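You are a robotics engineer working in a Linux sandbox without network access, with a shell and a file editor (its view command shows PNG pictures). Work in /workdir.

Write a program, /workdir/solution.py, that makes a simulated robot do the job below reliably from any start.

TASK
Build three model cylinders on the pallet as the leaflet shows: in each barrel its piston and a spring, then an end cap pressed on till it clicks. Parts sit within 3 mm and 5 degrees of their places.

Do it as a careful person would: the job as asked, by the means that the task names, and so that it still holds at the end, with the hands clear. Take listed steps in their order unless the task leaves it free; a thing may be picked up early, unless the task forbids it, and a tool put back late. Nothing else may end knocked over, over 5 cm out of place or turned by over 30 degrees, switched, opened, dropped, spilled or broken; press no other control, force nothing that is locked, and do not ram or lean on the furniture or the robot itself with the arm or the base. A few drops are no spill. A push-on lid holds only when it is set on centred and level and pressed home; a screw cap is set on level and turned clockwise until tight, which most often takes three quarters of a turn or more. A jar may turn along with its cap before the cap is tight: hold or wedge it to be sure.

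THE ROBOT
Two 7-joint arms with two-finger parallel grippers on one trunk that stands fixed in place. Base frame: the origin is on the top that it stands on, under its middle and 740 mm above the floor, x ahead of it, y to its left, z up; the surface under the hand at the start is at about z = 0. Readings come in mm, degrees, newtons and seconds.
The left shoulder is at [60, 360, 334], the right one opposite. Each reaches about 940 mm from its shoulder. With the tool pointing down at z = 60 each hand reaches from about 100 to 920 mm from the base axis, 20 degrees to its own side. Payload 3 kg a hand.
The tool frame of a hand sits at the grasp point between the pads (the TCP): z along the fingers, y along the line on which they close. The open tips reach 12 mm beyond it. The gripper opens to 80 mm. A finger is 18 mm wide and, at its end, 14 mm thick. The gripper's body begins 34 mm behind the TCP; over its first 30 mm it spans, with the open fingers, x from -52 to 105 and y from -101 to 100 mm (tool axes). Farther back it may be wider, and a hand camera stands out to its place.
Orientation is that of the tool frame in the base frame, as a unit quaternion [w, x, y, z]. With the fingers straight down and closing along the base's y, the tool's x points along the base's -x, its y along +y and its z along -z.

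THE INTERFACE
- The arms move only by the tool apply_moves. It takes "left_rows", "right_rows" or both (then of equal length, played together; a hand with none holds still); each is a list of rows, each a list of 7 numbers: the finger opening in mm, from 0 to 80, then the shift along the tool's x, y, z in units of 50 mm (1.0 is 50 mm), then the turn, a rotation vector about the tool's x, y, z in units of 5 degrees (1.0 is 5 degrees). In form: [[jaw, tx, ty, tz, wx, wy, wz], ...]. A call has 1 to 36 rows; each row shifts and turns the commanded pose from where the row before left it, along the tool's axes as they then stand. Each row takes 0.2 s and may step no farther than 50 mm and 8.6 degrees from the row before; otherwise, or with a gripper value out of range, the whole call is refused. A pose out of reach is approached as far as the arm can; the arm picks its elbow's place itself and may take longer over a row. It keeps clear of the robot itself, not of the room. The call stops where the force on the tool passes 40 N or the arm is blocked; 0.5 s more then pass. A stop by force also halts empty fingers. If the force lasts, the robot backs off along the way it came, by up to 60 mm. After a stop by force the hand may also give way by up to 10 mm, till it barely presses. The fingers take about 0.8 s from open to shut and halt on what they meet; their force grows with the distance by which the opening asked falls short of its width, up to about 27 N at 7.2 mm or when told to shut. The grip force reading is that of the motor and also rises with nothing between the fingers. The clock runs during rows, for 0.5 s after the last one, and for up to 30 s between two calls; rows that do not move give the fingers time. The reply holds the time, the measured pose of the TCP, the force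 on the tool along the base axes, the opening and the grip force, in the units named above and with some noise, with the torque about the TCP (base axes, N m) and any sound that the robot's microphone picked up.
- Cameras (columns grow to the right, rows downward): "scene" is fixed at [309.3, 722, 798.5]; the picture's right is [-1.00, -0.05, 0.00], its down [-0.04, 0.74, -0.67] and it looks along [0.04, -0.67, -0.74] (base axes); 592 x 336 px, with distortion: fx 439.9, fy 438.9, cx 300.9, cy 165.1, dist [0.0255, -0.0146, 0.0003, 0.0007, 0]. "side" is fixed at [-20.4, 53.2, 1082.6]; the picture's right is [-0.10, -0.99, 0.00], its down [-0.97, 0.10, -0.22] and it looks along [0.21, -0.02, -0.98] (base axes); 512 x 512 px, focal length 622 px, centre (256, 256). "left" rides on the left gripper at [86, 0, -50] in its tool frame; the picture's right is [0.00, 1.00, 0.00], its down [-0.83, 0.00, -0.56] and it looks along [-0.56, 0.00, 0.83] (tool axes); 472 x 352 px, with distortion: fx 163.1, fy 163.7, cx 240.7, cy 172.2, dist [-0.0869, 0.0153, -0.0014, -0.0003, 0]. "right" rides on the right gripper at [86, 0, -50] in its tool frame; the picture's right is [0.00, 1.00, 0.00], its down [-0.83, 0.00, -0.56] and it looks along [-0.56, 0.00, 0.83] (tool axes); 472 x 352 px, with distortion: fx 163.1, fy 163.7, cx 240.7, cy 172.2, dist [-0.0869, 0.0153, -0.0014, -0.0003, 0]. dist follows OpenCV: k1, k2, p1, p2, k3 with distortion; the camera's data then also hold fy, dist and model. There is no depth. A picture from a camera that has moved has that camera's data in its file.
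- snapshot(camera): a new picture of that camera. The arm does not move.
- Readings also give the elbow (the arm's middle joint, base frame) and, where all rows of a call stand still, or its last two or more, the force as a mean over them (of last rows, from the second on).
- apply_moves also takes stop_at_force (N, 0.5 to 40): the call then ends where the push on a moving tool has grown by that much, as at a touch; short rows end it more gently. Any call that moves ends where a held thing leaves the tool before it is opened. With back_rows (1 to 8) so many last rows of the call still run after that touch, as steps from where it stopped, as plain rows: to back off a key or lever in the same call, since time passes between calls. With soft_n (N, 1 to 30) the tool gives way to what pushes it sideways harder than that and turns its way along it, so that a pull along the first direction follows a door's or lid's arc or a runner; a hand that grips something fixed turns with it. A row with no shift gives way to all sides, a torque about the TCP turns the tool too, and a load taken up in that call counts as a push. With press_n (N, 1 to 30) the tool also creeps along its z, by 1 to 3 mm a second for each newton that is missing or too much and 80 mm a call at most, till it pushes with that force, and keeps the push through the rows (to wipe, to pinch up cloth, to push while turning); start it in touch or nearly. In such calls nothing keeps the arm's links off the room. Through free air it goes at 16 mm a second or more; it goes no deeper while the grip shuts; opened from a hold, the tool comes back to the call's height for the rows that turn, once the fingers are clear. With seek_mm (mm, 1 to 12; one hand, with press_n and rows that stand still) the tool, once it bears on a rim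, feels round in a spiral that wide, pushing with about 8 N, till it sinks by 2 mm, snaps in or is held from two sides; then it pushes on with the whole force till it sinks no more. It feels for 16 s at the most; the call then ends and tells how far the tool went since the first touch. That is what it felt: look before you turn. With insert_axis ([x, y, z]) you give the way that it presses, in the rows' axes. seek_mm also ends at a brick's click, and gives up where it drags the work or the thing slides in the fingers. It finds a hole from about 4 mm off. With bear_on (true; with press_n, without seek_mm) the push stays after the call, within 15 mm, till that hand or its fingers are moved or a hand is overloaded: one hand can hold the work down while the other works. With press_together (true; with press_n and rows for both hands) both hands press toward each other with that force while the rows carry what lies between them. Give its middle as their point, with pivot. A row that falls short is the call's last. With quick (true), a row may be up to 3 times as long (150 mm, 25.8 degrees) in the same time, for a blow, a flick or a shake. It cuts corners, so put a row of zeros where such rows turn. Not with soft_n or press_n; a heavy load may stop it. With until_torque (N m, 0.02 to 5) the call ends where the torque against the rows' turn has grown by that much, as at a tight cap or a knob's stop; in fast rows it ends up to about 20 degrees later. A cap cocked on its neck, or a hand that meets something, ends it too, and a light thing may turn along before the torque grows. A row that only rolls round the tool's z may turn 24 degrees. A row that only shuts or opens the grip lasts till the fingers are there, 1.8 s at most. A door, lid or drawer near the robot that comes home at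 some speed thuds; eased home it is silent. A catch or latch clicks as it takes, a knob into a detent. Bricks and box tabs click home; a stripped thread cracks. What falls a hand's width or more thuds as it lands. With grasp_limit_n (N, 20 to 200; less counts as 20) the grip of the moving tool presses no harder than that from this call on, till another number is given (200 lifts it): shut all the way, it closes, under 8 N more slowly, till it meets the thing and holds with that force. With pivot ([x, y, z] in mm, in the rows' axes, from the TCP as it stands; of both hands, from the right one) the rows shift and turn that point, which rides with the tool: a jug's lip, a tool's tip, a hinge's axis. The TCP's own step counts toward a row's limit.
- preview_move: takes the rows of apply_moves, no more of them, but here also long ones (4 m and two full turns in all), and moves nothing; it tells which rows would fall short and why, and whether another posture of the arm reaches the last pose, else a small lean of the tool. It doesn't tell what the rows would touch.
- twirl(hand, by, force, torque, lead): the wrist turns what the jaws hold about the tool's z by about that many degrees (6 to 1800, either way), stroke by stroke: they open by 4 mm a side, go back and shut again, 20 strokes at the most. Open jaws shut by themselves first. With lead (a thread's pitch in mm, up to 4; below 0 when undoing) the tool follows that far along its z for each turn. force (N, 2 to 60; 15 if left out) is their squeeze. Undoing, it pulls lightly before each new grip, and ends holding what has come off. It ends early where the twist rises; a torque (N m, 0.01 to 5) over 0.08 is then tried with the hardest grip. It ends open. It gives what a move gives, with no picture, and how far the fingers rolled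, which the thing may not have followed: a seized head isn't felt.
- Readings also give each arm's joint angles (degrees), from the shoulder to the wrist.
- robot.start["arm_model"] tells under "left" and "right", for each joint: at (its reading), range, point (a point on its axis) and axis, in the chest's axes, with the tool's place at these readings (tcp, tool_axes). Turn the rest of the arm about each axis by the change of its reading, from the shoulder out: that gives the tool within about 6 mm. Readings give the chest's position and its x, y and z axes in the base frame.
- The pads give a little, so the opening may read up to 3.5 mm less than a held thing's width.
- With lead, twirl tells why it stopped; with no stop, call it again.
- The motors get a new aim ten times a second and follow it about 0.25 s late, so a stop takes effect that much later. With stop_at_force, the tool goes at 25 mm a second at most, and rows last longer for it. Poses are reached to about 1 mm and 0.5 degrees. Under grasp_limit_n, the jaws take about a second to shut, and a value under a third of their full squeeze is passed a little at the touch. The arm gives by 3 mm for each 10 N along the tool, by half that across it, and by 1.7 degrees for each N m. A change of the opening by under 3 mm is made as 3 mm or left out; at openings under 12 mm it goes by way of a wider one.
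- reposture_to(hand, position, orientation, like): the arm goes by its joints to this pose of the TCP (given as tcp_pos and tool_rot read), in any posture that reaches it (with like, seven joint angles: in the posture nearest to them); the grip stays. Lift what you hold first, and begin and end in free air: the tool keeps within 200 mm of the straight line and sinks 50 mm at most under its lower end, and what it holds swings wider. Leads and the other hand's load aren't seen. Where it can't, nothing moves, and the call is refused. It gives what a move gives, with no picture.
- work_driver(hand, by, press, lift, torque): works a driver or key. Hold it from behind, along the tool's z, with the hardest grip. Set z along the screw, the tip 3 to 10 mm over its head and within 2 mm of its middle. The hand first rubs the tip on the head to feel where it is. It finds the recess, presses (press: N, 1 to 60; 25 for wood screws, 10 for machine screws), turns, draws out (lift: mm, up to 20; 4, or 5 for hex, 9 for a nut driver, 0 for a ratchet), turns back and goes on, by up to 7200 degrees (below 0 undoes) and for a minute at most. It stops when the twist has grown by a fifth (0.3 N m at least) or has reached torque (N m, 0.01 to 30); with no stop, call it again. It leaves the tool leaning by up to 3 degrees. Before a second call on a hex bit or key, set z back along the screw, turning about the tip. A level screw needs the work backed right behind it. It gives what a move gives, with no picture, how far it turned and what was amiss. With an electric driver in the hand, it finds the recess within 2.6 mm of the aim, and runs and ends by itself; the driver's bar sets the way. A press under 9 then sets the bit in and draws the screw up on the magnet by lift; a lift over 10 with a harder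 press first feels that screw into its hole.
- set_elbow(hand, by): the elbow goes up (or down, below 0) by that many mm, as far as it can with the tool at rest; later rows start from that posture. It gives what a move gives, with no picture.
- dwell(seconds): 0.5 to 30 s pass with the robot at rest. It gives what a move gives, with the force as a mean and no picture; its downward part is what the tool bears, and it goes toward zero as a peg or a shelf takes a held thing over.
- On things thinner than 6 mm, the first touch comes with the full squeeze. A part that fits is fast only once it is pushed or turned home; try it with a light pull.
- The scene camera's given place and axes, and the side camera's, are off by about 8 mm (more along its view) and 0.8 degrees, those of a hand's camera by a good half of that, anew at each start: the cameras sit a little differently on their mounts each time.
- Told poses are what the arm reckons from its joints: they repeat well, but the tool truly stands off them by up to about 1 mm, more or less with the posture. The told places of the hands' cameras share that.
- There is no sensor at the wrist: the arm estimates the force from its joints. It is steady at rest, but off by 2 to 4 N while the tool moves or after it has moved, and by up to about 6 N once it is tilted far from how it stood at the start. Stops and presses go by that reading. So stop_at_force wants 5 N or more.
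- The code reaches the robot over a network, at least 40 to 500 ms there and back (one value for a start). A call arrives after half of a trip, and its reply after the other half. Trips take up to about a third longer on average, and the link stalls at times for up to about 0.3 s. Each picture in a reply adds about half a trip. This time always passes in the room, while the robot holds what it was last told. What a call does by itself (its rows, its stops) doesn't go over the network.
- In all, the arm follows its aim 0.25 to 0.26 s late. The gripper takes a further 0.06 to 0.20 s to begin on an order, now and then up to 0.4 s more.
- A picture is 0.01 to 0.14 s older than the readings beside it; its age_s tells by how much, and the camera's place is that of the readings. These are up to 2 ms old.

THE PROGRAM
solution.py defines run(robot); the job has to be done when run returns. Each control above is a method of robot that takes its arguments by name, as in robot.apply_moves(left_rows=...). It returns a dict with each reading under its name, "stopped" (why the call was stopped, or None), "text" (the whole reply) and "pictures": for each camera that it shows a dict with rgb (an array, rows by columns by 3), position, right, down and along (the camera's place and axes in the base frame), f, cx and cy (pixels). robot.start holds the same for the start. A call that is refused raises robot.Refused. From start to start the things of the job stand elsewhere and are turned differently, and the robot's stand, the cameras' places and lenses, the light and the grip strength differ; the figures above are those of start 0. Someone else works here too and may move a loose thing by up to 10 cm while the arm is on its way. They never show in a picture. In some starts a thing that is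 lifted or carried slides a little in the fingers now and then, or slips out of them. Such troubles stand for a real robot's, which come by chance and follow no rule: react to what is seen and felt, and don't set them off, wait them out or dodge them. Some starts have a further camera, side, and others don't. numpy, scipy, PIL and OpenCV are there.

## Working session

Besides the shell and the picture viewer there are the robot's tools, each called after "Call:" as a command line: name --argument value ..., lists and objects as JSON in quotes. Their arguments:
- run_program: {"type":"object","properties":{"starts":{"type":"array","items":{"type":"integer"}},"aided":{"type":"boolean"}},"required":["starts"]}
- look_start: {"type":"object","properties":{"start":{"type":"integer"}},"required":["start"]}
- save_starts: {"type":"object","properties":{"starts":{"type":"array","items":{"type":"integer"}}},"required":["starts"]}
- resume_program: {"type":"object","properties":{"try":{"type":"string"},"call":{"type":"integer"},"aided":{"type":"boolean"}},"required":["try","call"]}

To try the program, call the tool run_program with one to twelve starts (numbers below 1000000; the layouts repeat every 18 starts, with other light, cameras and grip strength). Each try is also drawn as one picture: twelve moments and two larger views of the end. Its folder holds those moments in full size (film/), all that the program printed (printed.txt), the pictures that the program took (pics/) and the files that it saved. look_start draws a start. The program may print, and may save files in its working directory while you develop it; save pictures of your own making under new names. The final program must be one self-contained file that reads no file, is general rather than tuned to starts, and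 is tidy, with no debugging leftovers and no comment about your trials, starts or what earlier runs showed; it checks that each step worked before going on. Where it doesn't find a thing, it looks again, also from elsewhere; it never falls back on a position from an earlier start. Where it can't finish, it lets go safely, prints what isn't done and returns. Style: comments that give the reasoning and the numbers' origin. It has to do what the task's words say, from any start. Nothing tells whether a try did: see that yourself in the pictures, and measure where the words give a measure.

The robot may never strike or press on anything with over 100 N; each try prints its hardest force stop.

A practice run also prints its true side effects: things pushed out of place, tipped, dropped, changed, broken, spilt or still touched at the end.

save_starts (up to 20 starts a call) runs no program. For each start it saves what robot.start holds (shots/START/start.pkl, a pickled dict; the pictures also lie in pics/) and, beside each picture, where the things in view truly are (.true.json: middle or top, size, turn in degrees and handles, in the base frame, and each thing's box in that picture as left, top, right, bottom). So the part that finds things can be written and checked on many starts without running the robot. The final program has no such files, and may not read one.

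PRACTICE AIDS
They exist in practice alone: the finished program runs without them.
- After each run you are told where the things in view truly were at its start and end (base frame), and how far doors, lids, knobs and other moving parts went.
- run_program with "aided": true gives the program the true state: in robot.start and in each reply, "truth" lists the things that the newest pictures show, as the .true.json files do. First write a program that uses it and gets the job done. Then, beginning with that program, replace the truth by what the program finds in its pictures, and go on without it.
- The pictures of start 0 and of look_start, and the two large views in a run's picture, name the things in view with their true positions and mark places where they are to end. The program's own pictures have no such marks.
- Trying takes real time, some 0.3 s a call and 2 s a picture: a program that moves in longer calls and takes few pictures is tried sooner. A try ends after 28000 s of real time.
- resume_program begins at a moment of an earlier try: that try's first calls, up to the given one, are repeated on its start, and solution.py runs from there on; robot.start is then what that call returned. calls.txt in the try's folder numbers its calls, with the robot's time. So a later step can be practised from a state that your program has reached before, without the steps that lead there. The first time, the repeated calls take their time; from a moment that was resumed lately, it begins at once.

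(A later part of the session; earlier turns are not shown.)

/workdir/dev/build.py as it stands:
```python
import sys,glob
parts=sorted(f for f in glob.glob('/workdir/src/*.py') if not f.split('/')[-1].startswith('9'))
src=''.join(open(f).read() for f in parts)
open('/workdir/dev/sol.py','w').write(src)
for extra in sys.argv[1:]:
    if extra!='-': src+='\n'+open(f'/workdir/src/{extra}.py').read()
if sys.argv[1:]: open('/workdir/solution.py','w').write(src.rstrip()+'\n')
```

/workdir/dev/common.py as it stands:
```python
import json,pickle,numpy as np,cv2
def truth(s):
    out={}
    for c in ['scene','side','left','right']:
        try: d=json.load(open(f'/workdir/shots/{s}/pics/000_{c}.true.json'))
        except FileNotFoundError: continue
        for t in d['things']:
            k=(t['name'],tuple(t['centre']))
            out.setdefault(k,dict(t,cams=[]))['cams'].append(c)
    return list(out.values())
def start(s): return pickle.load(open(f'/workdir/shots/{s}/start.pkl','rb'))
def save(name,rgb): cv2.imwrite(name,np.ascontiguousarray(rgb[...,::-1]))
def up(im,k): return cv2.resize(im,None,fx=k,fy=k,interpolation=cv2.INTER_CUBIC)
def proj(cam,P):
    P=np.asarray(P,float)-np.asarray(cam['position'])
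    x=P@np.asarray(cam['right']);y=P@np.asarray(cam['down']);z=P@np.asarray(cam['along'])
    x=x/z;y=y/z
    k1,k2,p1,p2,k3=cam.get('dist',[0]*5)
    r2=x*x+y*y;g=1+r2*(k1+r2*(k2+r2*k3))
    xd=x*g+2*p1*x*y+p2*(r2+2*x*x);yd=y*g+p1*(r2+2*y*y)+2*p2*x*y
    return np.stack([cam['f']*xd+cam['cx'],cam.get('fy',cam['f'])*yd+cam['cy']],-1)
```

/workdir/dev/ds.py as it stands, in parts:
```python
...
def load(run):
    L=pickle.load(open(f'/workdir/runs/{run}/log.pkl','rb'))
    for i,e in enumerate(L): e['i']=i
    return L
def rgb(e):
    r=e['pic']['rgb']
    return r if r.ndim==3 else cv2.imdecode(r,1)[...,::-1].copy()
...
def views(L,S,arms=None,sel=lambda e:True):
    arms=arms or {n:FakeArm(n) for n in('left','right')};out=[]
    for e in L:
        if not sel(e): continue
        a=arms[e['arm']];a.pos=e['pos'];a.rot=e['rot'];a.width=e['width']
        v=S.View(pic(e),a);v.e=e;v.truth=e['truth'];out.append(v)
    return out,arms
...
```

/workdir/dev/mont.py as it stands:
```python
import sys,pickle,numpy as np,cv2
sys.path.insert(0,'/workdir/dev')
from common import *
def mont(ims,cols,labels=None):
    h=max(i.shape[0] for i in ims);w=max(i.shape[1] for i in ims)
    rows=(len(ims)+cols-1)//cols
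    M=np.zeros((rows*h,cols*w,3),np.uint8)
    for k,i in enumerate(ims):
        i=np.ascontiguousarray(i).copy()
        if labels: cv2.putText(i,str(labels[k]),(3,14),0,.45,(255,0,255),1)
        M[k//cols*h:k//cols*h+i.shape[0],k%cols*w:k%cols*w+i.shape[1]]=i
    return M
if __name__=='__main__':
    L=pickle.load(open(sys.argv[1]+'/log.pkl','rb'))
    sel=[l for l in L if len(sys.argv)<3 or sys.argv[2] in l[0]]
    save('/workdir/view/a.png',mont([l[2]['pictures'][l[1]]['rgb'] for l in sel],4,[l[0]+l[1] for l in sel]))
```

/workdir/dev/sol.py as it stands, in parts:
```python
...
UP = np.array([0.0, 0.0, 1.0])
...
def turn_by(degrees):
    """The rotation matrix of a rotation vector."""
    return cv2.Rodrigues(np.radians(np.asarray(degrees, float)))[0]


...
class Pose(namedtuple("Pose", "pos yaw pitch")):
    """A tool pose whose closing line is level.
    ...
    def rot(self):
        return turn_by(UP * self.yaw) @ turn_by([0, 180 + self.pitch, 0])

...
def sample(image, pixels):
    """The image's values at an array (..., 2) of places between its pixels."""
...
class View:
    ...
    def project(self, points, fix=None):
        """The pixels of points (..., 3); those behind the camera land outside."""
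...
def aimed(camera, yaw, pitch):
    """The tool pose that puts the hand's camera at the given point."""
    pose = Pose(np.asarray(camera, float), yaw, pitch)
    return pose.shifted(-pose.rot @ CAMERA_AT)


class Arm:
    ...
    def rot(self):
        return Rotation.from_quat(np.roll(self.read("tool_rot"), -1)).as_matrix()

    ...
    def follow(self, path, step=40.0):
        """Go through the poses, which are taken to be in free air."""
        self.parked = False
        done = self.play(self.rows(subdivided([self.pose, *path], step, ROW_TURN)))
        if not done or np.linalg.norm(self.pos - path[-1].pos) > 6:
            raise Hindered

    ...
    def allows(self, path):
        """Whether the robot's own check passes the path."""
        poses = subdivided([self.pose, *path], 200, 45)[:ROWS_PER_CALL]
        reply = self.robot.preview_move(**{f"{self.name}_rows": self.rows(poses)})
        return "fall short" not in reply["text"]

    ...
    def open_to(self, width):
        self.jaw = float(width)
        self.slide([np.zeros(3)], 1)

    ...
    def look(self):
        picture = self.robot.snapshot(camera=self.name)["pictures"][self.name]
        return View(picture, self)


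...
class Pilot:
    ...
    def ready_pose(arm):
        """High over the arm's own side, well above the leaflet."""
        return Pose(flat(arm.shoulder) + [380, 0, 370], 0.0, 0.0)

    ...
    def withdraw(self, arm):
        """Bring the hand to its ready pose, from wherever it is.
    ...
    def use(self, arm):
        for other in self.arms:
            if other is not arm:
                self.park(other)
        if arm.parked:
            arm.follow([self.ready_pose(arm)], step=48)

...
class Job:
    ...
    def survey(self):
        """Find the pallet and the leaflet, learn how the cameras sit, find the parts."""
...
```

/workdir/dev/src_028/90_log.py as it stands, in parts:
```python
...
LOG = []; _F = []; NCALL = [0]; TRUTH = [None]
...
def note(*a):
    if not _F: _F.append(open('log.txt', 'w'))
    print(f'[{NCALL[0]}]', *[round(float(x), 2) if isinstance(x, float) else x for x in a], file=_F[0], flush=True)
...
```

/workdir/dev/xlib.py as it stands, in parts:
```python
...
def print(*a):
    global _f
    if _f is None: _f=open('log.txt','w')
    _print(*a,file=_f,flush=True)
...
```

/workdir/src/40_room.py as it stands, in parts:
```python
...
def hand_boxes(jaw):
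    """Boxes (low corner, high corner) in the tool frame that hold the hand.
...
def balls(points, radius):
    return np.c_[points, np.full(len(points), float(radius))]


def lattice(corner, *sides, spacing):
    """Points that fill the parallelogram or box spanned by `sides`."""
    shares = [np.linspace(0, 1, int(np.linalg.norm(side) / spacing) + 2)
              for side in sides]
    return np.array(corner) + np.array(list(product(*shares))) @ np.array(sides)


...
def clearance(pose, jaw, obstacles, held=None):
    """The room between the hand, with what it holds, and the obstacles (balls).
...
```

```bash
cd /workdir && cat > src/93_exp.py <<'EOF'
def _probe(robot):
    job = Job(robot); job.survey()
    L, R = job.arms
    job.pilot.use(R); job.pilot.withdraw(R)
    job.room.loose = []
    R.follow([Pose(np.array([420., -130, 420]), 0., 0.)]); R.open_to(31)
    L.follow([job.pilot.ready_pose(L)], step=48)
    out = []
    def shot(tag):
        L.look(); LOG[-1]['tag'] = tag; LOG[-1]['other'] = (R.pos, R.rot)
        LOG[-1]['scene'] = robot.snapshot(camera='scene')['pictures']['scene']
    for yaw, target in ((0., (0, 0, 0)), (60., (0, 0, 0))):
        R.follow([Pose(np.array([420., -130, 420]), yaw, 0.)])
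        cam = R.pos + R.rot @ [70, 0, -70]
        for d, dz, pitch, ly in ((260, 0, -40, -90), (200, -10, -40, -90), (170, -20, -35, -75), (200, -60, -55, -90)):
            pose = aimed(cam + turn_by(UP * ly) @ [-d, 0, dz], ly, pitch)
            gap = clearance(pose, 0, balls(np.vstack([lattice(lo, *np.diag(hi - lo), spacing=12) for lo, hi in hand_boxes(31)]) @ R.rot.T + R.pos, 5))
            ok = gap >= 14 and L.allows([pose]); note('STEP try', d, float(gap), ok)
            if ok:
                L.jaw = 0.; L.follow([pose]); shot('hand')
        L.follow([aimed(cam + [0, 300, 0], -90, -40)])
_run = _probe
EOF
python3 dev/build.py 90_log 93_exp
```

```text
(no output)
```

Call:
run_program --starts '[8]' --aided true

```text
start 8: the program ran to its end; ended at 224 s after 142 calls; force stops 0; side effects: none; picture: runs/031_start8/film.png
truly, at the start (base frame, mm): red cylinder barrel middle [346.0, 238.0, 16.0], turned 64.0 degrees; brass rod piston middle [231.0, 182.0, 22.0], turned -11.0 degrees; return spring middle [283.0, 290.0, 9.0], turned 75.0 degrees; black cylinder barrel middle [169.0, -110.0, 16.0], turned 80.0 degrees; nylon rod piston middle [400.0, -63.0, 22.0], turned 19.0 degrees; return spring middle [419.0, 319.0, 9.0], turned -178.0 degrees; silver cylinder barrel middle [284.0, -323.0, 16.0], turned -93.0 degrees; brass rod piston middle [299.0, -239.0, 22.0], turned -139.0 degrees; return spring middle [294.0, -152.0, 9.0], turned -34.0 degrees; cylinder end cap middle [223.0, 270.0, 6.0], turned -73.0 degrees; cylinder end cap middle [307.0, 428.0, 6.0], turned -150.0 degrees; cylinder end cap middle [358.0, -346.0, 6.0], turned -132.0 degrees; leaflet middle [593.0, -20.0, 133.0], turned -105.0 degrees;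 build pallet middle [290.0, 30.0, 30.0], turned -90.0 degrees
truly, at the end (base frame, mm): red cylinder barrel middle [346.0, 238.0, 16.0], turned 64.0 degrees; brass rod piston middle [231.0, 182.0, 22.0], turned -11.0 degrees; return spring middle [283.0, 290.0, 9.0], turned 75.0 degrees; black cylinder barrel middle [169.0, -110.0, 16.0], turned 80.0 degrees; nylon rod piston middle [400.0, -63.0, 22.0], turned 19.0 degrees; return spring middle [419.0, 319.0, 9.0], turned -178.0 degrees; silver cylinder barrel middle [284.0, -323.0, 16.0], turned -93.0 degrees; brass rod piston middle [299.0, -239.0, 22.0], turned -139.0 degrees; return spring middle [294.0, -152.0, 9.0], turned -34.0 degrees; cylinder end cap middle [223.0, 270.0, 6.0], turned -73.0 degrees; cylinder end cap middle [307.0, 428.0, 6.0], turned -150.0 degrees; cylinder end cap middle [358.0, -346.0, 6.0], turned -132.0 degrees; leaflet middle [593.0, -20.0, 133.0], turned -105.0 degrees; build pallet middle [290.0, 30.0, 30.0], turned -90.0 degrees
```

```bash
cd /workdir/dev && grep 'STEP try' ../runs/031_start8/log.txt; cat > t_hand.py <<'EOF'
from ds import *
import sol as S
L=load('031_start8');V,arms=views(L,S,sel=lambda e:e['tag']=='hand')
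ims=[]
for i in eval(sys.argv[1]):
    v=V[i];v.arm.lens_fix=v.e['fix'];pos,rot=v.e['other'];k=3;y=float(sys.argv[2])
    g=np.stack(np.meshgrid(np.arange(-70,140,1/k),[y],np.arange(-150,20,1/k)),-1)[0].transpose(1,0,2)
    t=(255*(np.clip(S.sample(v.rgb,v.project(g@rot.T+pos)),0,255)/255)**.5).astype(np.uint8)
    P=lambda x,z:(int((x+70)*k),int((z+150)*k))
    for x in range(-60,140,10):
        for z in range(-150,20,10): cv2.circle(t,P(x,z),2 if x%50==0 and z%50==0 else 0,(255,0,0),-1)
    for lo,hi in S.hand_boxes(31): cv2.rectangle(t,P(lo[0],lo[2]),P(hi[0],hi[2]),(0,255,0),1)
    cv2.circle(t,P(86,-50),3,(255,255,0),-1)
    print(i,((v.eye-pos)@rot).round());ims.append(t)
save('../view/a.png',mont(ims,2,eval(sys.argv[1])))
EOF
python3 t_hand.py '[0,1,2,3]' 0
```

```text
[132] STEP try 260 15.0 True
[135] STEP try 200 -4.37 False
[135] STEP try 170 -5.0 False
[135] STEP try 200 11.64 False
[138] STEP try 260 15.0 True
[141] STEP try 200 -5.0 False
[141] STEP try 170 -5.0 False
[141] STEP try 200 -5.0 False
0 [ 67. 259. -72.]
1 [-156.  125.  -70.]Traceback (most recent call last):
  File "/workdir/dev/t_hand.py", line 6, in <module>
    v=V[i];v.arm.lens_fix=v.e['fix'];pos,rot=v.e['other'];k=3;y=float(sys.argv[2])
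      ~^^^
IndexError: list index out of range
```

View /workdir/view/a.png

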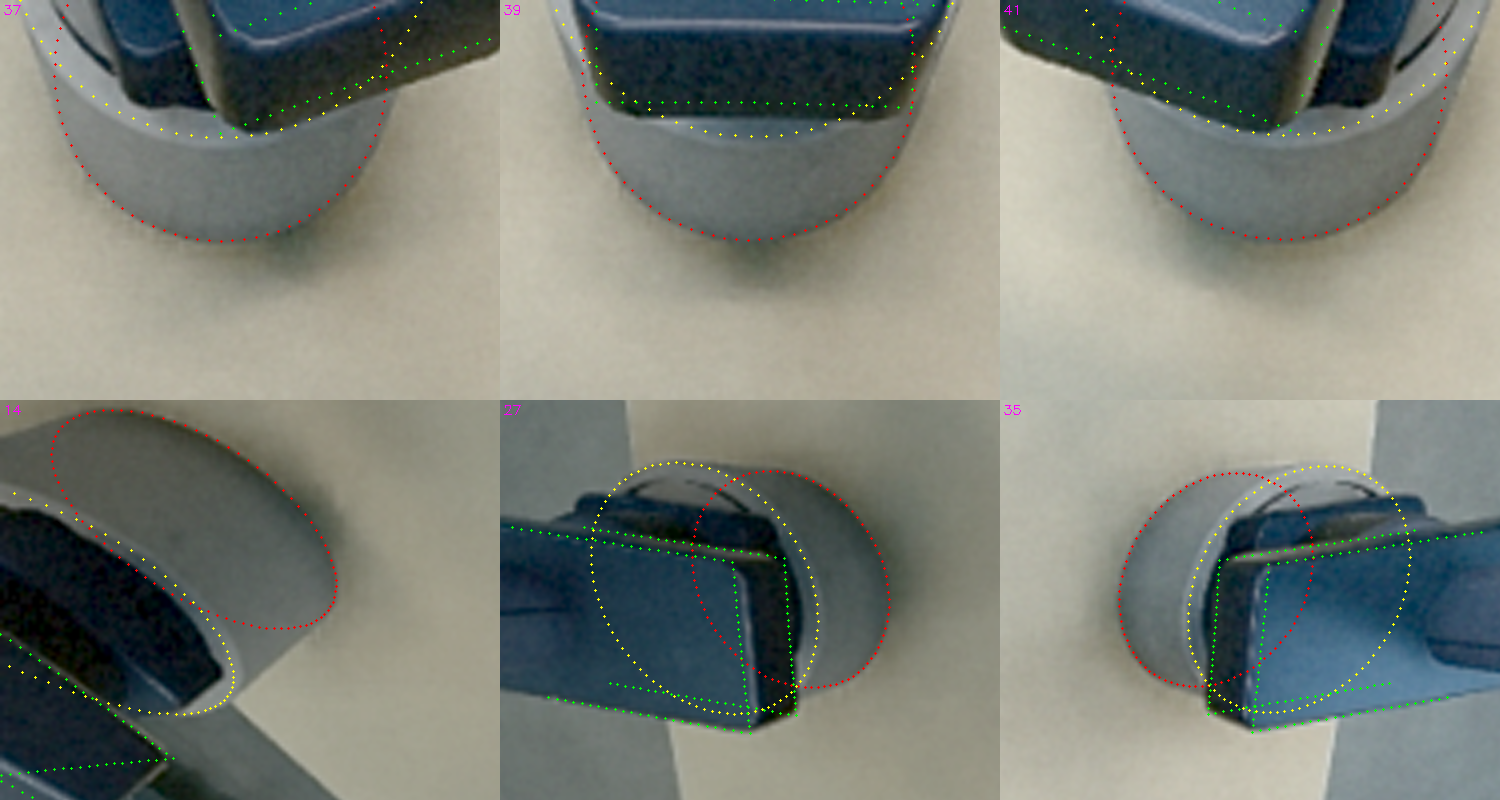

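```bash
cd /workdir/dev && python3 t_hand.py '[0]' 0 && cp ../view/a.png ../view/b.png && python3 - <<'EOF'
from ds import *
L=[e for e in load('031_start8') if e['tag']=='hand']
g=lambda im:(255*(im/255.)**.6).astype(np.uint8)
a=cv2.imread('../view/b.png')[...,::-1]
ims=[a]+[up(g(rgb(e))[30:200,130:340],3) for e in L]+[up(g(e['scene']['rgb'])[0:170,150:360],3) for e in L[:1]]
save('../view/a.png',mont(ims,2))
EOF
```

```text
0 [ 67. 259. -72.]
```

View /workdir/view/a.png

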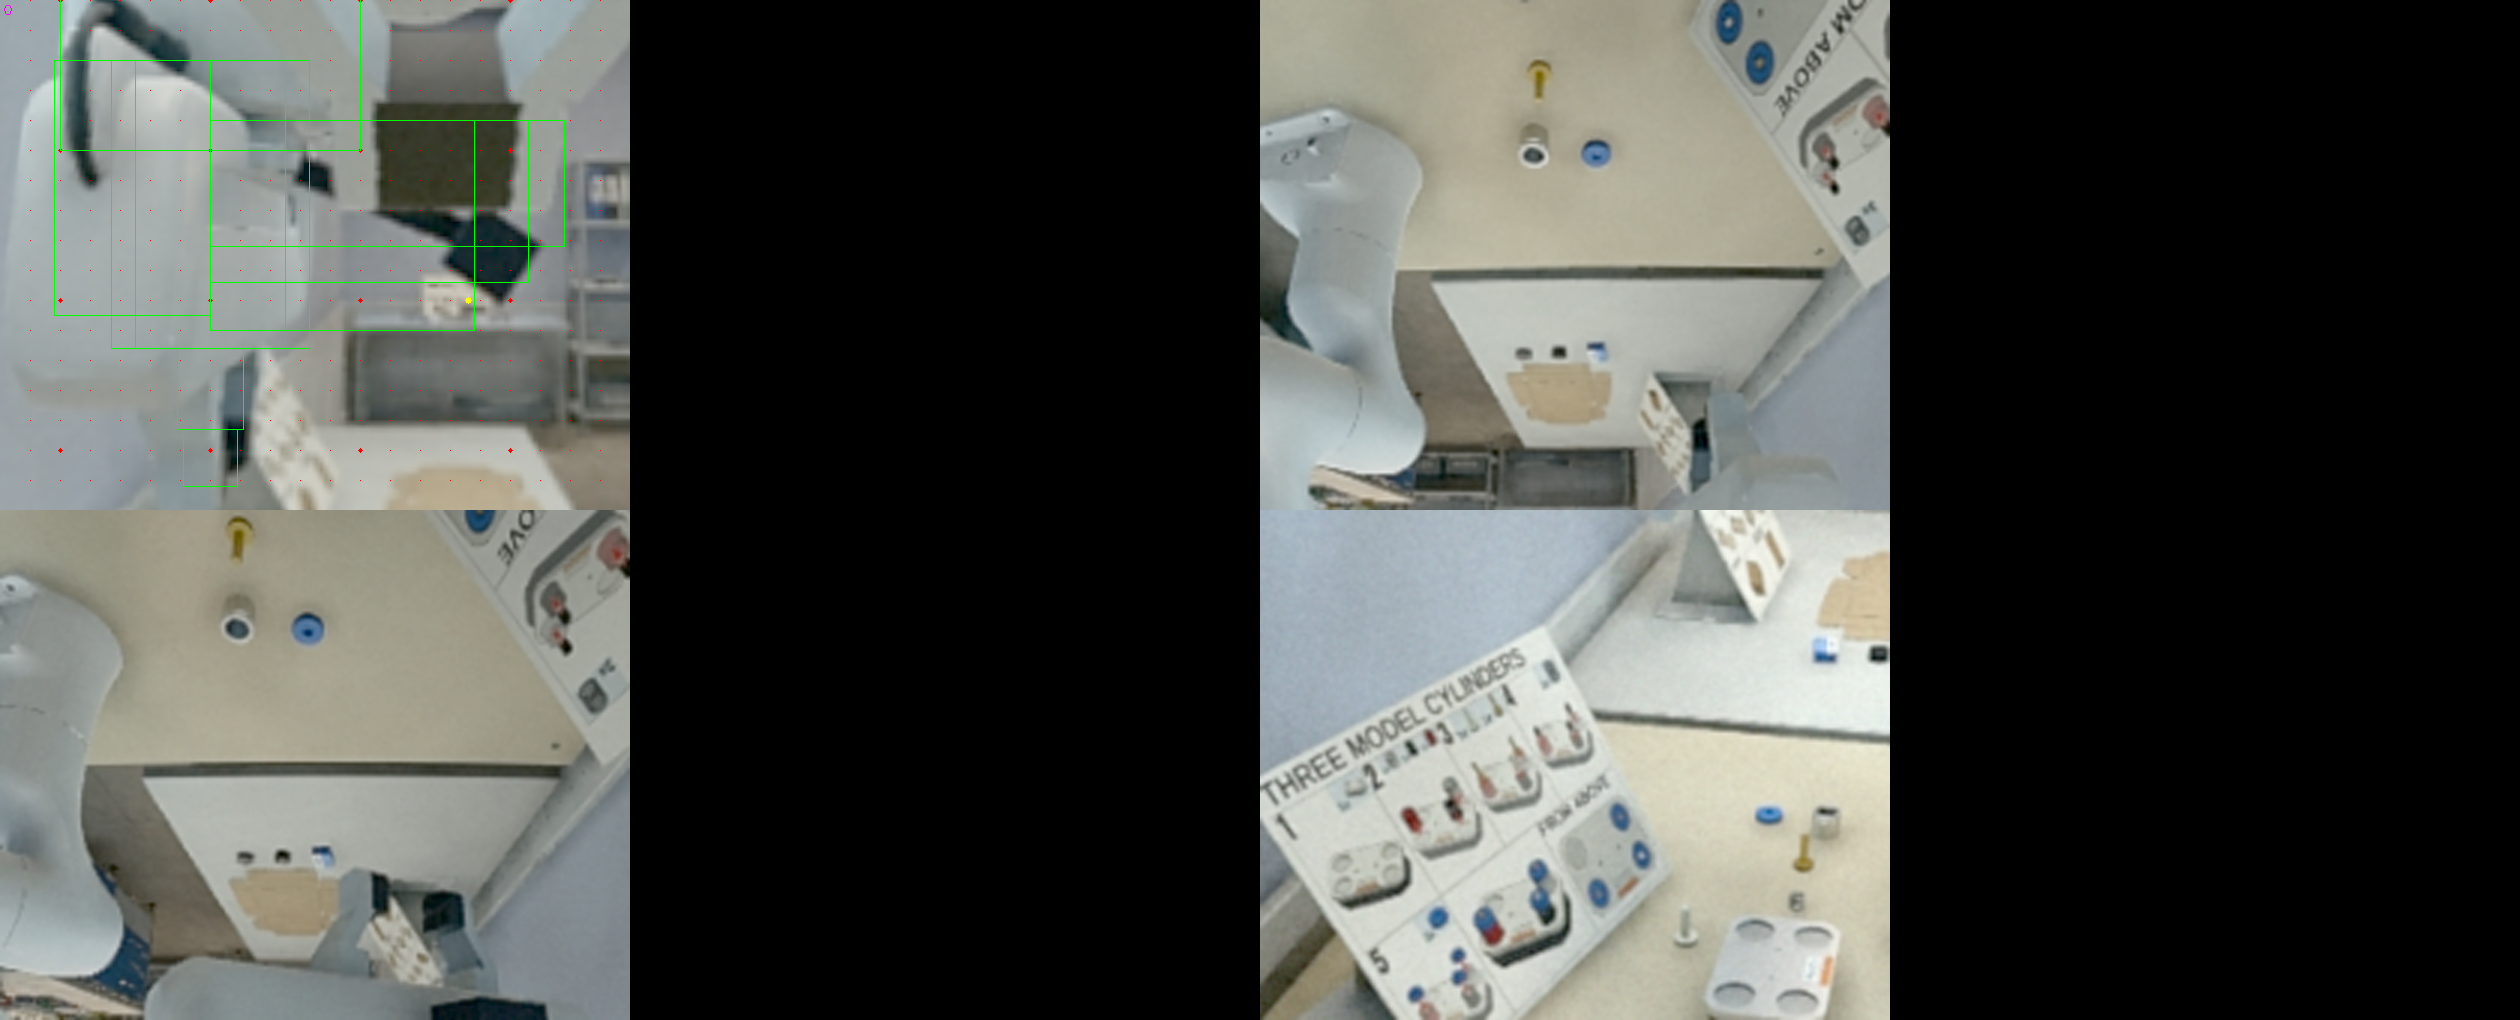

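```bash
cd /workdir && ls . src dev && wc -l src/*.py && cat src/00_head.py src/40_room.py
```

```text
.:
__pycache__
dev
pics
runs
shots
solution.py
src
start0
view

dev:
E
L
R
build.py
c1.txt
c2.txt
caps.pkl
common.py
dir.pkl
ds.py
ed.py
final_candidate_1.py
fix.pkl
hard.pkl
mont.py
off.pkl
plan_test.py
post.py
pp.py
prof.py
q.py
reach.py
reach2.py
slide.pkl
sol.py
spr.pkl
spr2.pkl
src_028
t36.py
t_51.py
t_52.py
t_busy.py
t_cal.py
t_cal2.py
t_cal3.py
t_close.py
t_cover.py
t_crop.py
t_dir.py
t_dir2.py
t_dir3.py
t_dir4.py
t_fall.py
t_fall2.py
t_false.py
t_far.py
t_find.py
t_fresh.py
t_fresh2.py
t_hand.py
t_hard.py
t_held.py
t_hem.py
t_inv.py
t_inv2.py
t_inv3.py
t_lay.py
t_leaf.py
t_leaf2.py
t_map.py
t_off.py
t_off2.py
t_off3.py
t_over.py
t_pal.py
t_pock.py
t_post2.py
t_probe.py
t_probe2.py
t_probe3.py
t_probe4.py
t_probe5.py
t_rec.py
t_rec2.py
t_rims.py
t_ring.py
t_roll.py
t_scan.py
t_score.py
t_slide.py
t_smoke.py
t_sp.py
t_sp2.py
t_sp3.py
t_sp4.py
t_spots.py
t_tight.py
t_top.py
t_top2.py
t_top3.py
v0.py
xlib.py

src:
00_head.py
20_vision.py
30_arm.py
40_room.py
45_pilot.py
50_job.py
90_log.py
93_exp.py
94_drop.py
95_slip.py
   254 src/00_head.py
   731 src/20_vision.py
   237 src/30_arm.py
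   238 src/40_room.py
   306 src/45_pilot.py
   472 src/50_job.py
    93 src/90_log.py
    22 src/93_exp.py
    38 src/94_drop.py
    16 src/95_slip.py
  2407 total
"""Build three model cylinders on the pallet, as the leaflet shows.

Units are mm, degrees and newtons. Places are in the robot's base frame,
whose z = 0 is the table top, unless they are said to be in the tool frame.
"""
from collections import Counter, namedtuple
from contextlib import suppress
from copy import copy
from dataclasses import dataclass, field
from functools import cached_property
from itertools import islice, product

import cv2
import numpy as np
from scipy import ndimage
from scipy.optimize import least_squares
from scipy.spatial.distance import cdist
from scipy.spatial.transform import Rotation

UP = np.array([0.0, 0.0, 1.0])
COMPASS = np.array([(np.cos(turn), np.sin(turn), 0) for turn in np.arange(32) * np.pi / 16])

# --------------------------------------------------------------------------
# The kit
# --------------------------------------------------------------------------

# Every part is a stack of cylinders (radius, bottom, top), counted from its
# foot. `rims` are the circles (radius, height) that show as edges, which
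# chamfers and the piston's seal move a little. `bore` is the radius of the
# opening in its top. `grip` is the height of the TCP over the foot with the
# fingers straight down: as deep as it can be while the tips, 12 mm lower,
# still clear what the part is put into. `width` is the diameter there.
Shape = namedtuple("Shape", "name stack rims bore grip width")
BARREL = Shape("barrel", ((18.0, 0.0, 32.0),),
               ((17.7, 0.4), (17.9, 31.8), (13.5, 32.2)), 13.0, 27.0, 36.0)
PISTON = Shape("piston", ((12.3, 0.0, 8.0), (5.0, 8.0, 44.0)),
               ((12.4, 3.0), (12.2, 7.7), (4.9, 8.1), (5.0, 42.8)), 0.0, 42.5, 10.0)
SPRING = Shape("spring", ((8.4, 0.0, 17.0),),
               ((8.3, 1.2), (8.3, 16.4), (6.9, 16.9)), 6.8, 17.0, 16.8)
CAP = Shape("cap", ((12.0, 0.0, 2.5), (18.0, 2.5, 12.0)),
            ((12.0, 0.0), (17.9, 3.0), (18.1, 10.9), (5.4, 12.6)), 5.7, 15.0, 36.0)
# The rim of a piston's foot is lost in shadow unless the piston lies.
PISTON_FOOT = (12.2, 0.2)

SHAPE_OF = {
    "red barrel": BARREL, "black barrel": BARREL, "silver barrel": BARREL,
    "brass piston": PISTON, "nylon piston": PISTON,
    "spring": SPRING, "cap": CAP,
}

# The leaflet's plan. The pallet's own x points away from its orange strip,
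# its y to the left of that; the fourth pocket, (29, 53), stays empty. The
# leaflet's steps go layer by layer: all barrels, all pistons, and so on.
PLAN = (
    ((-29.0, 53.0), ("red barrel", "brass piston", "spring", "cap")),
    ((-29.0, -53.0), ("black barrel", "nylon piston", "spring", "cap")),
    ((29.0, -53.0), ("silver barrel", "brass piston", "spring", "cap")),
)
KIT = Counter(kind for _, kinds in PLAN for kind in kinds)

# The pallet is a block of 110 x 160 mm with pockets 6 mm deep, raised over a
# plate of 100 x 200 mm. SEAT is the height of each part's foot in a finished
# cylinder: on the pocket's floor, on the barrel's 4 mm floor, on the piston's
# disc, and with the cap's shoulder on the barrel's rim.
PALLET_TOP = 53.3
PLATE_TOP = 14.0
PALLET_CORNERS = np.array([*product((-55, 55), (-80, 80), [PALLET_TOP]),
                           *product((-50, 50), (-100, 100), (0, PLATE_TOP))])
PALLET_HALF = np.array([55.0, 80.0])
POCKETS = tuple(product((-29, 29), (-53, 53)))
POCKET_RADIUS = 19.3
STRIP_X = (-53.0, -45.0)
SEAT = {BARREL: 47.0, PISTON: 51.0, SPRING: 59.0, CAP: 76.5}
RIM = SEAT[BARREL] + 32

# The leaflet stands like a tent: 420 mm wide, 265 mm high, its ridge 134 mm
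# and its rear foot 193 mm behind its front edge.
LEAFLET_HALF = 210.0
LEAFLET_RIDGE = np.array([134.0, 0.0, 265.0])
LEAFLET_REAR = np.array([193.0, 0.0, 0.0])
LEAFLET_CORNERS = np.array([corner + np.array([0, side * LEAFLET_HALF, 0])
                            for corner in (0, LEAFLET_RIDGE, LEAFLET_REAR) for side in (-1, 1)])


@dataclass(eq=False)
class Part:
    """A part, with the middle of its foot and the way from there to its top."""
    kind: str
    foot: np.ndarray
    axis: np.ndarray = field(default_factory=UP.copy)

    @property
    def shape(self):
        return SHAPE_OF[self.kind]

    @property
    def height(self):
        return self.shape.stack[-1][2]

    @property
    def middle(self):
        return self.foot + self.axis * self.height / 2

    @property
    def lowest(self):
        return self.hull()[:, 2].min()

    @property
    def highest(self):
        return self.hull()[:, 2].max()

    @property
    def standing(self):
        return self.axis[2] > 0.95

    @property
    def lying(self):
        return bool(abs(self.axis[2]) <= 0.95)

    def resting_at(self, spot):
        """The part, shifted so that it rests with its middle over the spot."""
        return self.moved(np.eye(3), spot - flat(self.middle) - UP * self.lowest)

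    def moved(self, rot, shift):
        return Part(self.kind, rot @ self.foot + shift, rot @ self.axis)

    def ring(self, radius, height, count):
        """Points on a circle round the axis, and their outward directions."""
        across = np.cross(self.axis, np.eye(3)[np.abs(self.axis).argmin()])
        across = unit(across)
        turn = np.linspace(0, 2 * np.pi, count, endpoint=False)[:, None]
        out = np.cos(turn) * across + np.sin(turn) * np.cross(self.axis, across)
        return self.foot + height * self.axis + radius * out, out

    def hull(self):
        """Points on the outside, at most 10 mm apart."""
        return np.vstack([
            self.ring(radius, height, 16)[0]
            for radius, bottom, top in self.shape.stack
            for height in np.linspace(bottom, top, int((top - bottom) / 10) + 2)])


@dataclass(eq=False)
class Site:
    """One pocket of the pallet, what belongs in it and what is in it."""
    offset: tuple
    kinds: tuple
    parts: list = field(default_factory=list)
    clicked: bool = False

    @property
    def layer(self):
        """The index of the part at hand. A cap stays at hand till it has clicked."""
        return min(len(self.parts), len(self.kinds) - 1)

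    @property
    def wanted(self):
        return self.kinds[self.layer]

    def seated(self, pallet, kind=None):
        """A part, by default the wanted one, where it belongs."""
        kind = kind or self.wanted
        return Part(kind, pallet.place([*self.offset, SEAT[SHAPE_OF[kind]]]))


class Lost(Exception):
    """The held part has slipped out of the fingers."""


class Hindered(Exception):
    """A move found no way, or didn't get to its end."""


class Trouble(Exception):
    """Something that trying again won't mend."""


# --------------------------------------------------------------------------
# Geometry
# --------------------------------------------------------------------------

def first(entry):
    return entry[0]


def unit(vector):
    return vector / np.linalg.norm(vector, axis=-1, keepdims=True)


def turn_by(degrees):
    """The rotation matrix of a rotation vector."""
    return cv2.Rodrigues(np.radians(np.asarray(degrees, float)))[0]


def turn_of(rot):
    """The rotation vector of a rotation matrix."""
    return np.degrees(Rotation.from_matrix(rot).as_rotvec())


def bearing(vector):
    return np.degrees(np.arctan2(vector[1], vector[0]))


def wrapped(angle):
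    return (angle + 180) % 360 - 180


def flat(point):
    return np.array([point[0], point[1], 0.0])


class Frame(namedtuple("Frame", "origin yaw")):
    """Where a thing that stands level is, and how it is turned."""

    def place(self, points):
        return np.asarray(points) @ turn_by(UP * self.yaw).T + self.origin


class Pose(namedtuple("Pose", "pos yaw pitch")):
    """A tool pose whose closing line is level.

    At yaw 0 and pitch 0 the fingers point down and the camera is on the
    robot's side. A positive pitch raises the camera and swings the
    fingertips under it. Yaw isn't wrapped, so that it tells how the last
    joint is wound.
    """

    @property
    def rot(self):
        return turn_by(UP * self.yaw) @ turn_by([0, 180 + self.pitch, 0])

    def shifted(self, by):
        return self._replace(pos=self.pos + by)

    def backed(self, by):
        return self.shifted(-by * self.rot[:, 2])

    def at_height(self, z):
        return self.shifted((z - self.pos[2]) * UP)

    def toward(self, other, share):
        return Pose(*(a + (b - a) * share for a, b in zip(self, other)))


def subdivided(path, step, turn):
    """The poses after path[0], at most `step` mm and `turn` degrees apart."""
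    poses = []
    for a, b in zip(path, path[1:]):
        count = max(np.linalg.norm(b.pos - a.pos) / step,
                    np.hypot(b.yaw - a.yaw, b.pitch - a.pitch) / turn)
        count = max(1, int(np.ceil(count)))
        poses += [a.toward(b, (i + 1) / count) for i in range(count)]
    return poses


# --------------------------------------------------------------------------
# Keeping clear of things
# --------------------------------------------------------------------------

CLEAR = 4.0         # least room between the hand and anything else
TIGHT = 1.5         # or this, where nothing else will do: the balls have 1 mm to spare
ROOMY = 15.0        # more room than this is no better
POST_RADIUS = 48.5  # of the base of the post between the arms
FOOT_RADIUS = 71.0  # of the round front of an arm's foot


def hand_boxes(jaw):
    """Boxes (low corner, high corner) in the tool frame that hold the hand.

    The documented span, x -52 to 105 and y +-101, is filled only by a narrow
    plug and the camera; the body between them is 66 mm thick, and 50 mm at
    its ends. The fingers bend outward above their pads.
    """
    half = jaw / 2
    boxes = [((-33, -69, -130), (33, 69, -34)),         # body
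             ((-25, -102, -130), (25, 102, -34)),
             ((-52, -18, -130), (0, 18, -45)),          # plug
             ((0, -22, -110), (88, 22, -40)),           # camera
             ((0, -22, -110), (106, 22, -56)),
             ((0, -22, -110), (118, 22, -68)),
             ((-50, -50, -260), (50, 50, -100))]        # wrist
    for inner, outer, width, back, front in ((half, half + 14, 9, -7, 12),
                                             (half, half + 27, 11, -34, -7)):
        boxes += [((-width, inner, back), (width, outer, front)),
                  ((-width, -outer, back), (width, -inner, front))]
    return np.array(boxes, float)


SEEN_BOXES = [0, 1, 7, 8, 9, 10]    # those that the hand's camera sees


def hand_depth(pitch):
    """How far the hand's lowest corner is under the TCP."""
    down = np.array([-np.sin(np.radians(pitch)), 0, np.cos(np.radians(pitch))])
    return (hand_boxes(0) * down).max(1).sum(1).max()


def balls(points, radius):
    return np.c_[points, np.full(len(points), float(radius))]


def lattice(corner, *sides, spacing):
    """Points that fill the parallelogram or box spanned by `sides`."""
    shares = [np.linspace(0, 1, int(np.linalg.norm(side) / spacing) + 2)
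              for side in sides]
    return np.array(corner) + np.array(list(product(*shares))) @ np.array(sides)


def pallet_balls(pallet):
    """The block's top, and the flat plate, 100 x 200 mm, that it is bolted to."""
    x, y = PALLET_HALF - 3
    top = lattice((-x, -y, PALLET_TOP - 3), (2 * x, 0, 0), (0, 2 * y, 0), spacing=7)
    plate = lattice((-48, -98, PLATE_TOP - 4), (96, 0, 0), (0, 196, 0), spacing=7)
    return balls(pallet.place(np.vstack([top, plate])), 4)


def leaflet_balls(leaflet):
    """Its two slopes, with 4 mm to spare for the doubt about where it stands."""
    width = np.array([0, 2 * LEAFLET_HALF, 0])
    inset = np.array([5, -LEAFLET_HALF, 0])
    front = lattice(inset, width, LEAFLET_RIDGE, spacing=12)
    rear = lattice(LEAFLET_REAR - width / 2, width, LEAFLET_RIDGE - LEAFLET_REAR,
                   spacing=12)
    return balls(leaflet.place(np.vstack([front, rear])), 9)


def partition_balls():
    """A partition stands behind the table, 750 mm ahead or a little more."""
    return balls(lattice((765, -700, 0), (0, 1400, 0), (0, 0, 520), spacing=40), 30)


def cylinder_balls(middle, radius, bottom, top, size):
    """Balls of the given size that line the side of an upright cylinder."""
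    turns = np.linspace(0, 2 * np.pi, int(7 * radius / size), endpoint=False)
    ring = flat(middle) + (radius - size) * np.c_[np.cos(turns), np.sin(turns), 0 * turns]
    levels = lattice((bottom + size) * UP, (top - bottom - 2 * size) * UP, spacing=size)
    return balls((levels[:, None] + ring).reshape(-1, 3), size)


def robot_balls(arms):
    """The post, with its base and its bracket, and the arms' feet with their flanges."""
    found = [cylinder_balls((0, 0), POST_RADIUS, -6, 62, 6), cylinder_balls((0, 0), 35, 50, 96, 10),
             balls(lattice((-110, -23, 90), (177, 0, 0), (0, 46, 0), (0, 0, 12), spacing=7), 4),
             balls(lattice((0, 0, 120), 280 * UP, spacing=15), 30)]
    for arm in arms:
        foot = flat(arm.shoulder)
        found += [cylinder_balls(foot, FOOT_RADIUS, -8, 34, 8),
                  balls(lattice(foot + 100 * UP, 300 * UP, spacing=25), 84)]
        found += [balls(lattice(foot + (-4, side * 80, 6), (-140, side * -22, 0), spacing=10), 14)
                  for side in (-1, 1)]
    return np.vstack(found)


def berth_balls(arms):
    """What the robot's own check keeps the hand out of, less our own margin.

    It keeps 10 mm from cylinders that begin 30 mm over the table, so the tips
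    of a pitched hand may reach in under them.
    """
    size = 10 - CLEAR
    found = [cylinder_balls((0, 0), 45.5 + size, 30 - size, 50 + size, size)]
    for arm in arms:
        found += [cylinder_balls(arm.shoulder, 94 + size, 30 - size, 36 + size, size),
                  cylinder_balls(arm.shoulder, 92 + size, 30, 170, 20),
                  balls(flat(arm.shoulder) + [(-45, 0, 60), (-90, 0, 60)], 92)]
    return np.vstack(found)


def clearance(pose, jaw, obstacles, held=None):
    """The room between the hand, with what it holds, and the obstacles (balls).

    The table is allowed as near as 2 mm, which grasps of low parts need.
    """
    if pose.pos[2] - hand_depth(pose.pitch) < 2:
        return 0.0
    boxes = hand_boxes(jaw)
    if held is not None:
        hull = held.hull()
        boxes = np.vstack([boxes, [[hull.min(0), hull.max(0)]]])
    middle, half = boxes.mean(1), (boxes[:, 1] - boxes[:, 0]) / 2
    local = (obstacles[:, :3] - pose.pos) @ pose.rot
    spare = obstacles[:, 3:] + ROOMY
    near = ((local > boxes[:, 0].min(0) - spare)
            & (local < boxes[:, 1].max(0) + spare)).all(1)
    gaps = np.maximum(np.abs(local[near, None] - middle) - half, 0)
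    gaps = np.linalg.norm(gaps, axis=2) - obstacles[near, 3:]
    return gaps.min(initial=ROOMY)


class Room:
    """What stands on the table, and how an arm gets past it."""

    def __init__(self, arms):
        self.robot, self.berths = robot_balls(arms), berth_balls(arms)
        self.pallet = self.leaflet = None
        self.fixtures = np.zeros((0, 4))
        self.first_views = []       # of the table before the work began
        self.loose = []
        self.sites = [Site(*entry) for entry in PLAN]

    def furnish(self, pallet, leaflet):
        self.pallet, self.leaflet = pallet, leaflet
        self.fixtures = np.vstack([pallet_balls(pallet), leaflet_balls(leaflet),
                                   partition_balls()])

    def built(self):
        return [part for site in self.sites for part in site.parts]

    def missing(self):
        """The kinds of the kit that are neither built in nor known to be loose."""
        return KIT - Counter(part.kind for part in self.loose + self.built())

    def is_table(self, point):
        """Whether the place under the point is free of fixtures and the robot's feet."""
        taken = np.vstack([self.fixtures, self.robot])
        gaps = np.linalg.norm(taken[:, :3] - flat(point) - 8 * UP, axis=1) - taken[:, 3]
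        return gaps.min() > 3

    def things(self, but=()):
        hulls = [balls(part.hull(), 1.5) for part in self.loose + self.built()
                 if part not in but]
        return np.vstack([self.fixtures, *hulls])

    def obstacles(self, but=()):
        return np.vstack([self.robot, self.berths, self.things(but)])

    def hides(self, part, eye):
        """Whether something stands between the eye and the part's middle."""
        others = self.things(but=[part])
        ray = lattice(eye, part.middle - eye, spacing=3)
        return (cdist(others[:, :3], ray) - others[:, 3:]).min() < 2

    def strain(self, arm, pose):
        """The arm's strain at the pose; infinite if its wrist would hit something."""
        found = arm.posture(pose)
        if found is None:
            return np.inf
        angles, points = found
        elbow, wrist, flange = points[3], points[5], points[6]
        # The links near the wrist are up to 130 mm thick.
        for point in (wrist, (wrist + flange) / 2, wrist + (elbow - wrist) / 3):
            gaps = np.linalg.norm(self.fixtures[:, :3] - point, axis=1)
            if min(point[2], gaps.min(initial=np.inf)) < 85:
                return np.inf
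        return arm.strain(angles)

    def is_free(self, arm, path):
        """Whether the hand has room all along. It may start with less, if
        that doesn't shrink on the first leg."""
        obstacles = self.obstacles()
        at_start = clearance(path[0], arm.jaw, obstacles, arm.held)
        return all(clearance(pose, arm.jaw, obstacles, arm.held) >= least
                   for leg, least in ((path[:2], min(CLEAR, max(at_start - 1, 0.5))),
                                      (path[1:], CLEAR))
                   for pose in subdivided(leg, 15, 8))

    def routes(self, arm, goal):
        """Free paths to the goal: straight, or up, round the shoulder and down.

        Going round the shoulder keeps the joints between their values at the
        two ends. The lowest height carries a piston 10 mm over the cylinders,
        the highest over the leaflet. An end that lies between the robot's
        feet is left or entered from the front.
        """
        if np.isinf(self.strain(arm, goal)):
            return
        start = arm.pose
        near = np.linalg.norm(start.pos - goal.pos) < 130 and abs(start.yaw - goal.yaw) < 30
        if near and min(start.pos[2], goal.pos[2]) > 55 and self.is_free(arm, [start, goal]):
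            yield [goal]
        for height, fronts in product((150, 200, 260, 330), ((0, 0), (110, 0), (0, 110))):
            up, down = (self.risen(pose, height) for pose in (start, goal))
            out, back = (pose.shifted([front, 0, 0]) for pose, front in zip((up, down), fronts))
            arc = []
            for share in np.linspace(0, 1, 5):
                pose = out.toward(back, share)
                radius, azimuth = (
                    measure(out.pos) * (1 - share) + measure(back.pos) * share
                    for measure in (arm.radius, arm.azimuth))
                pos = flat(arm.shoulder) + turn_by(UP * azimuth) @ [radius, 0, pose.pos[2]]
                arc.append(pose._replace(pos=pos))
            path = [up, *arc, down, goal]
            if (self.is_free(arm, [start, *path])
                    and max(self.strain(arm, pose) for pose in arc[1:]) < 1.2):
                yield path

    @staticmethod
    def risen(pose, height):
        """The pose, drawn back along the fingers to at least that height."""
        rise = max(0.0, height - pose.pos[2])
        back = min(rise / np.cos(np.radians(pose.pitch)), 80)
        return pose.backed(back).at_height(pose.pos[2] + rise)
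```

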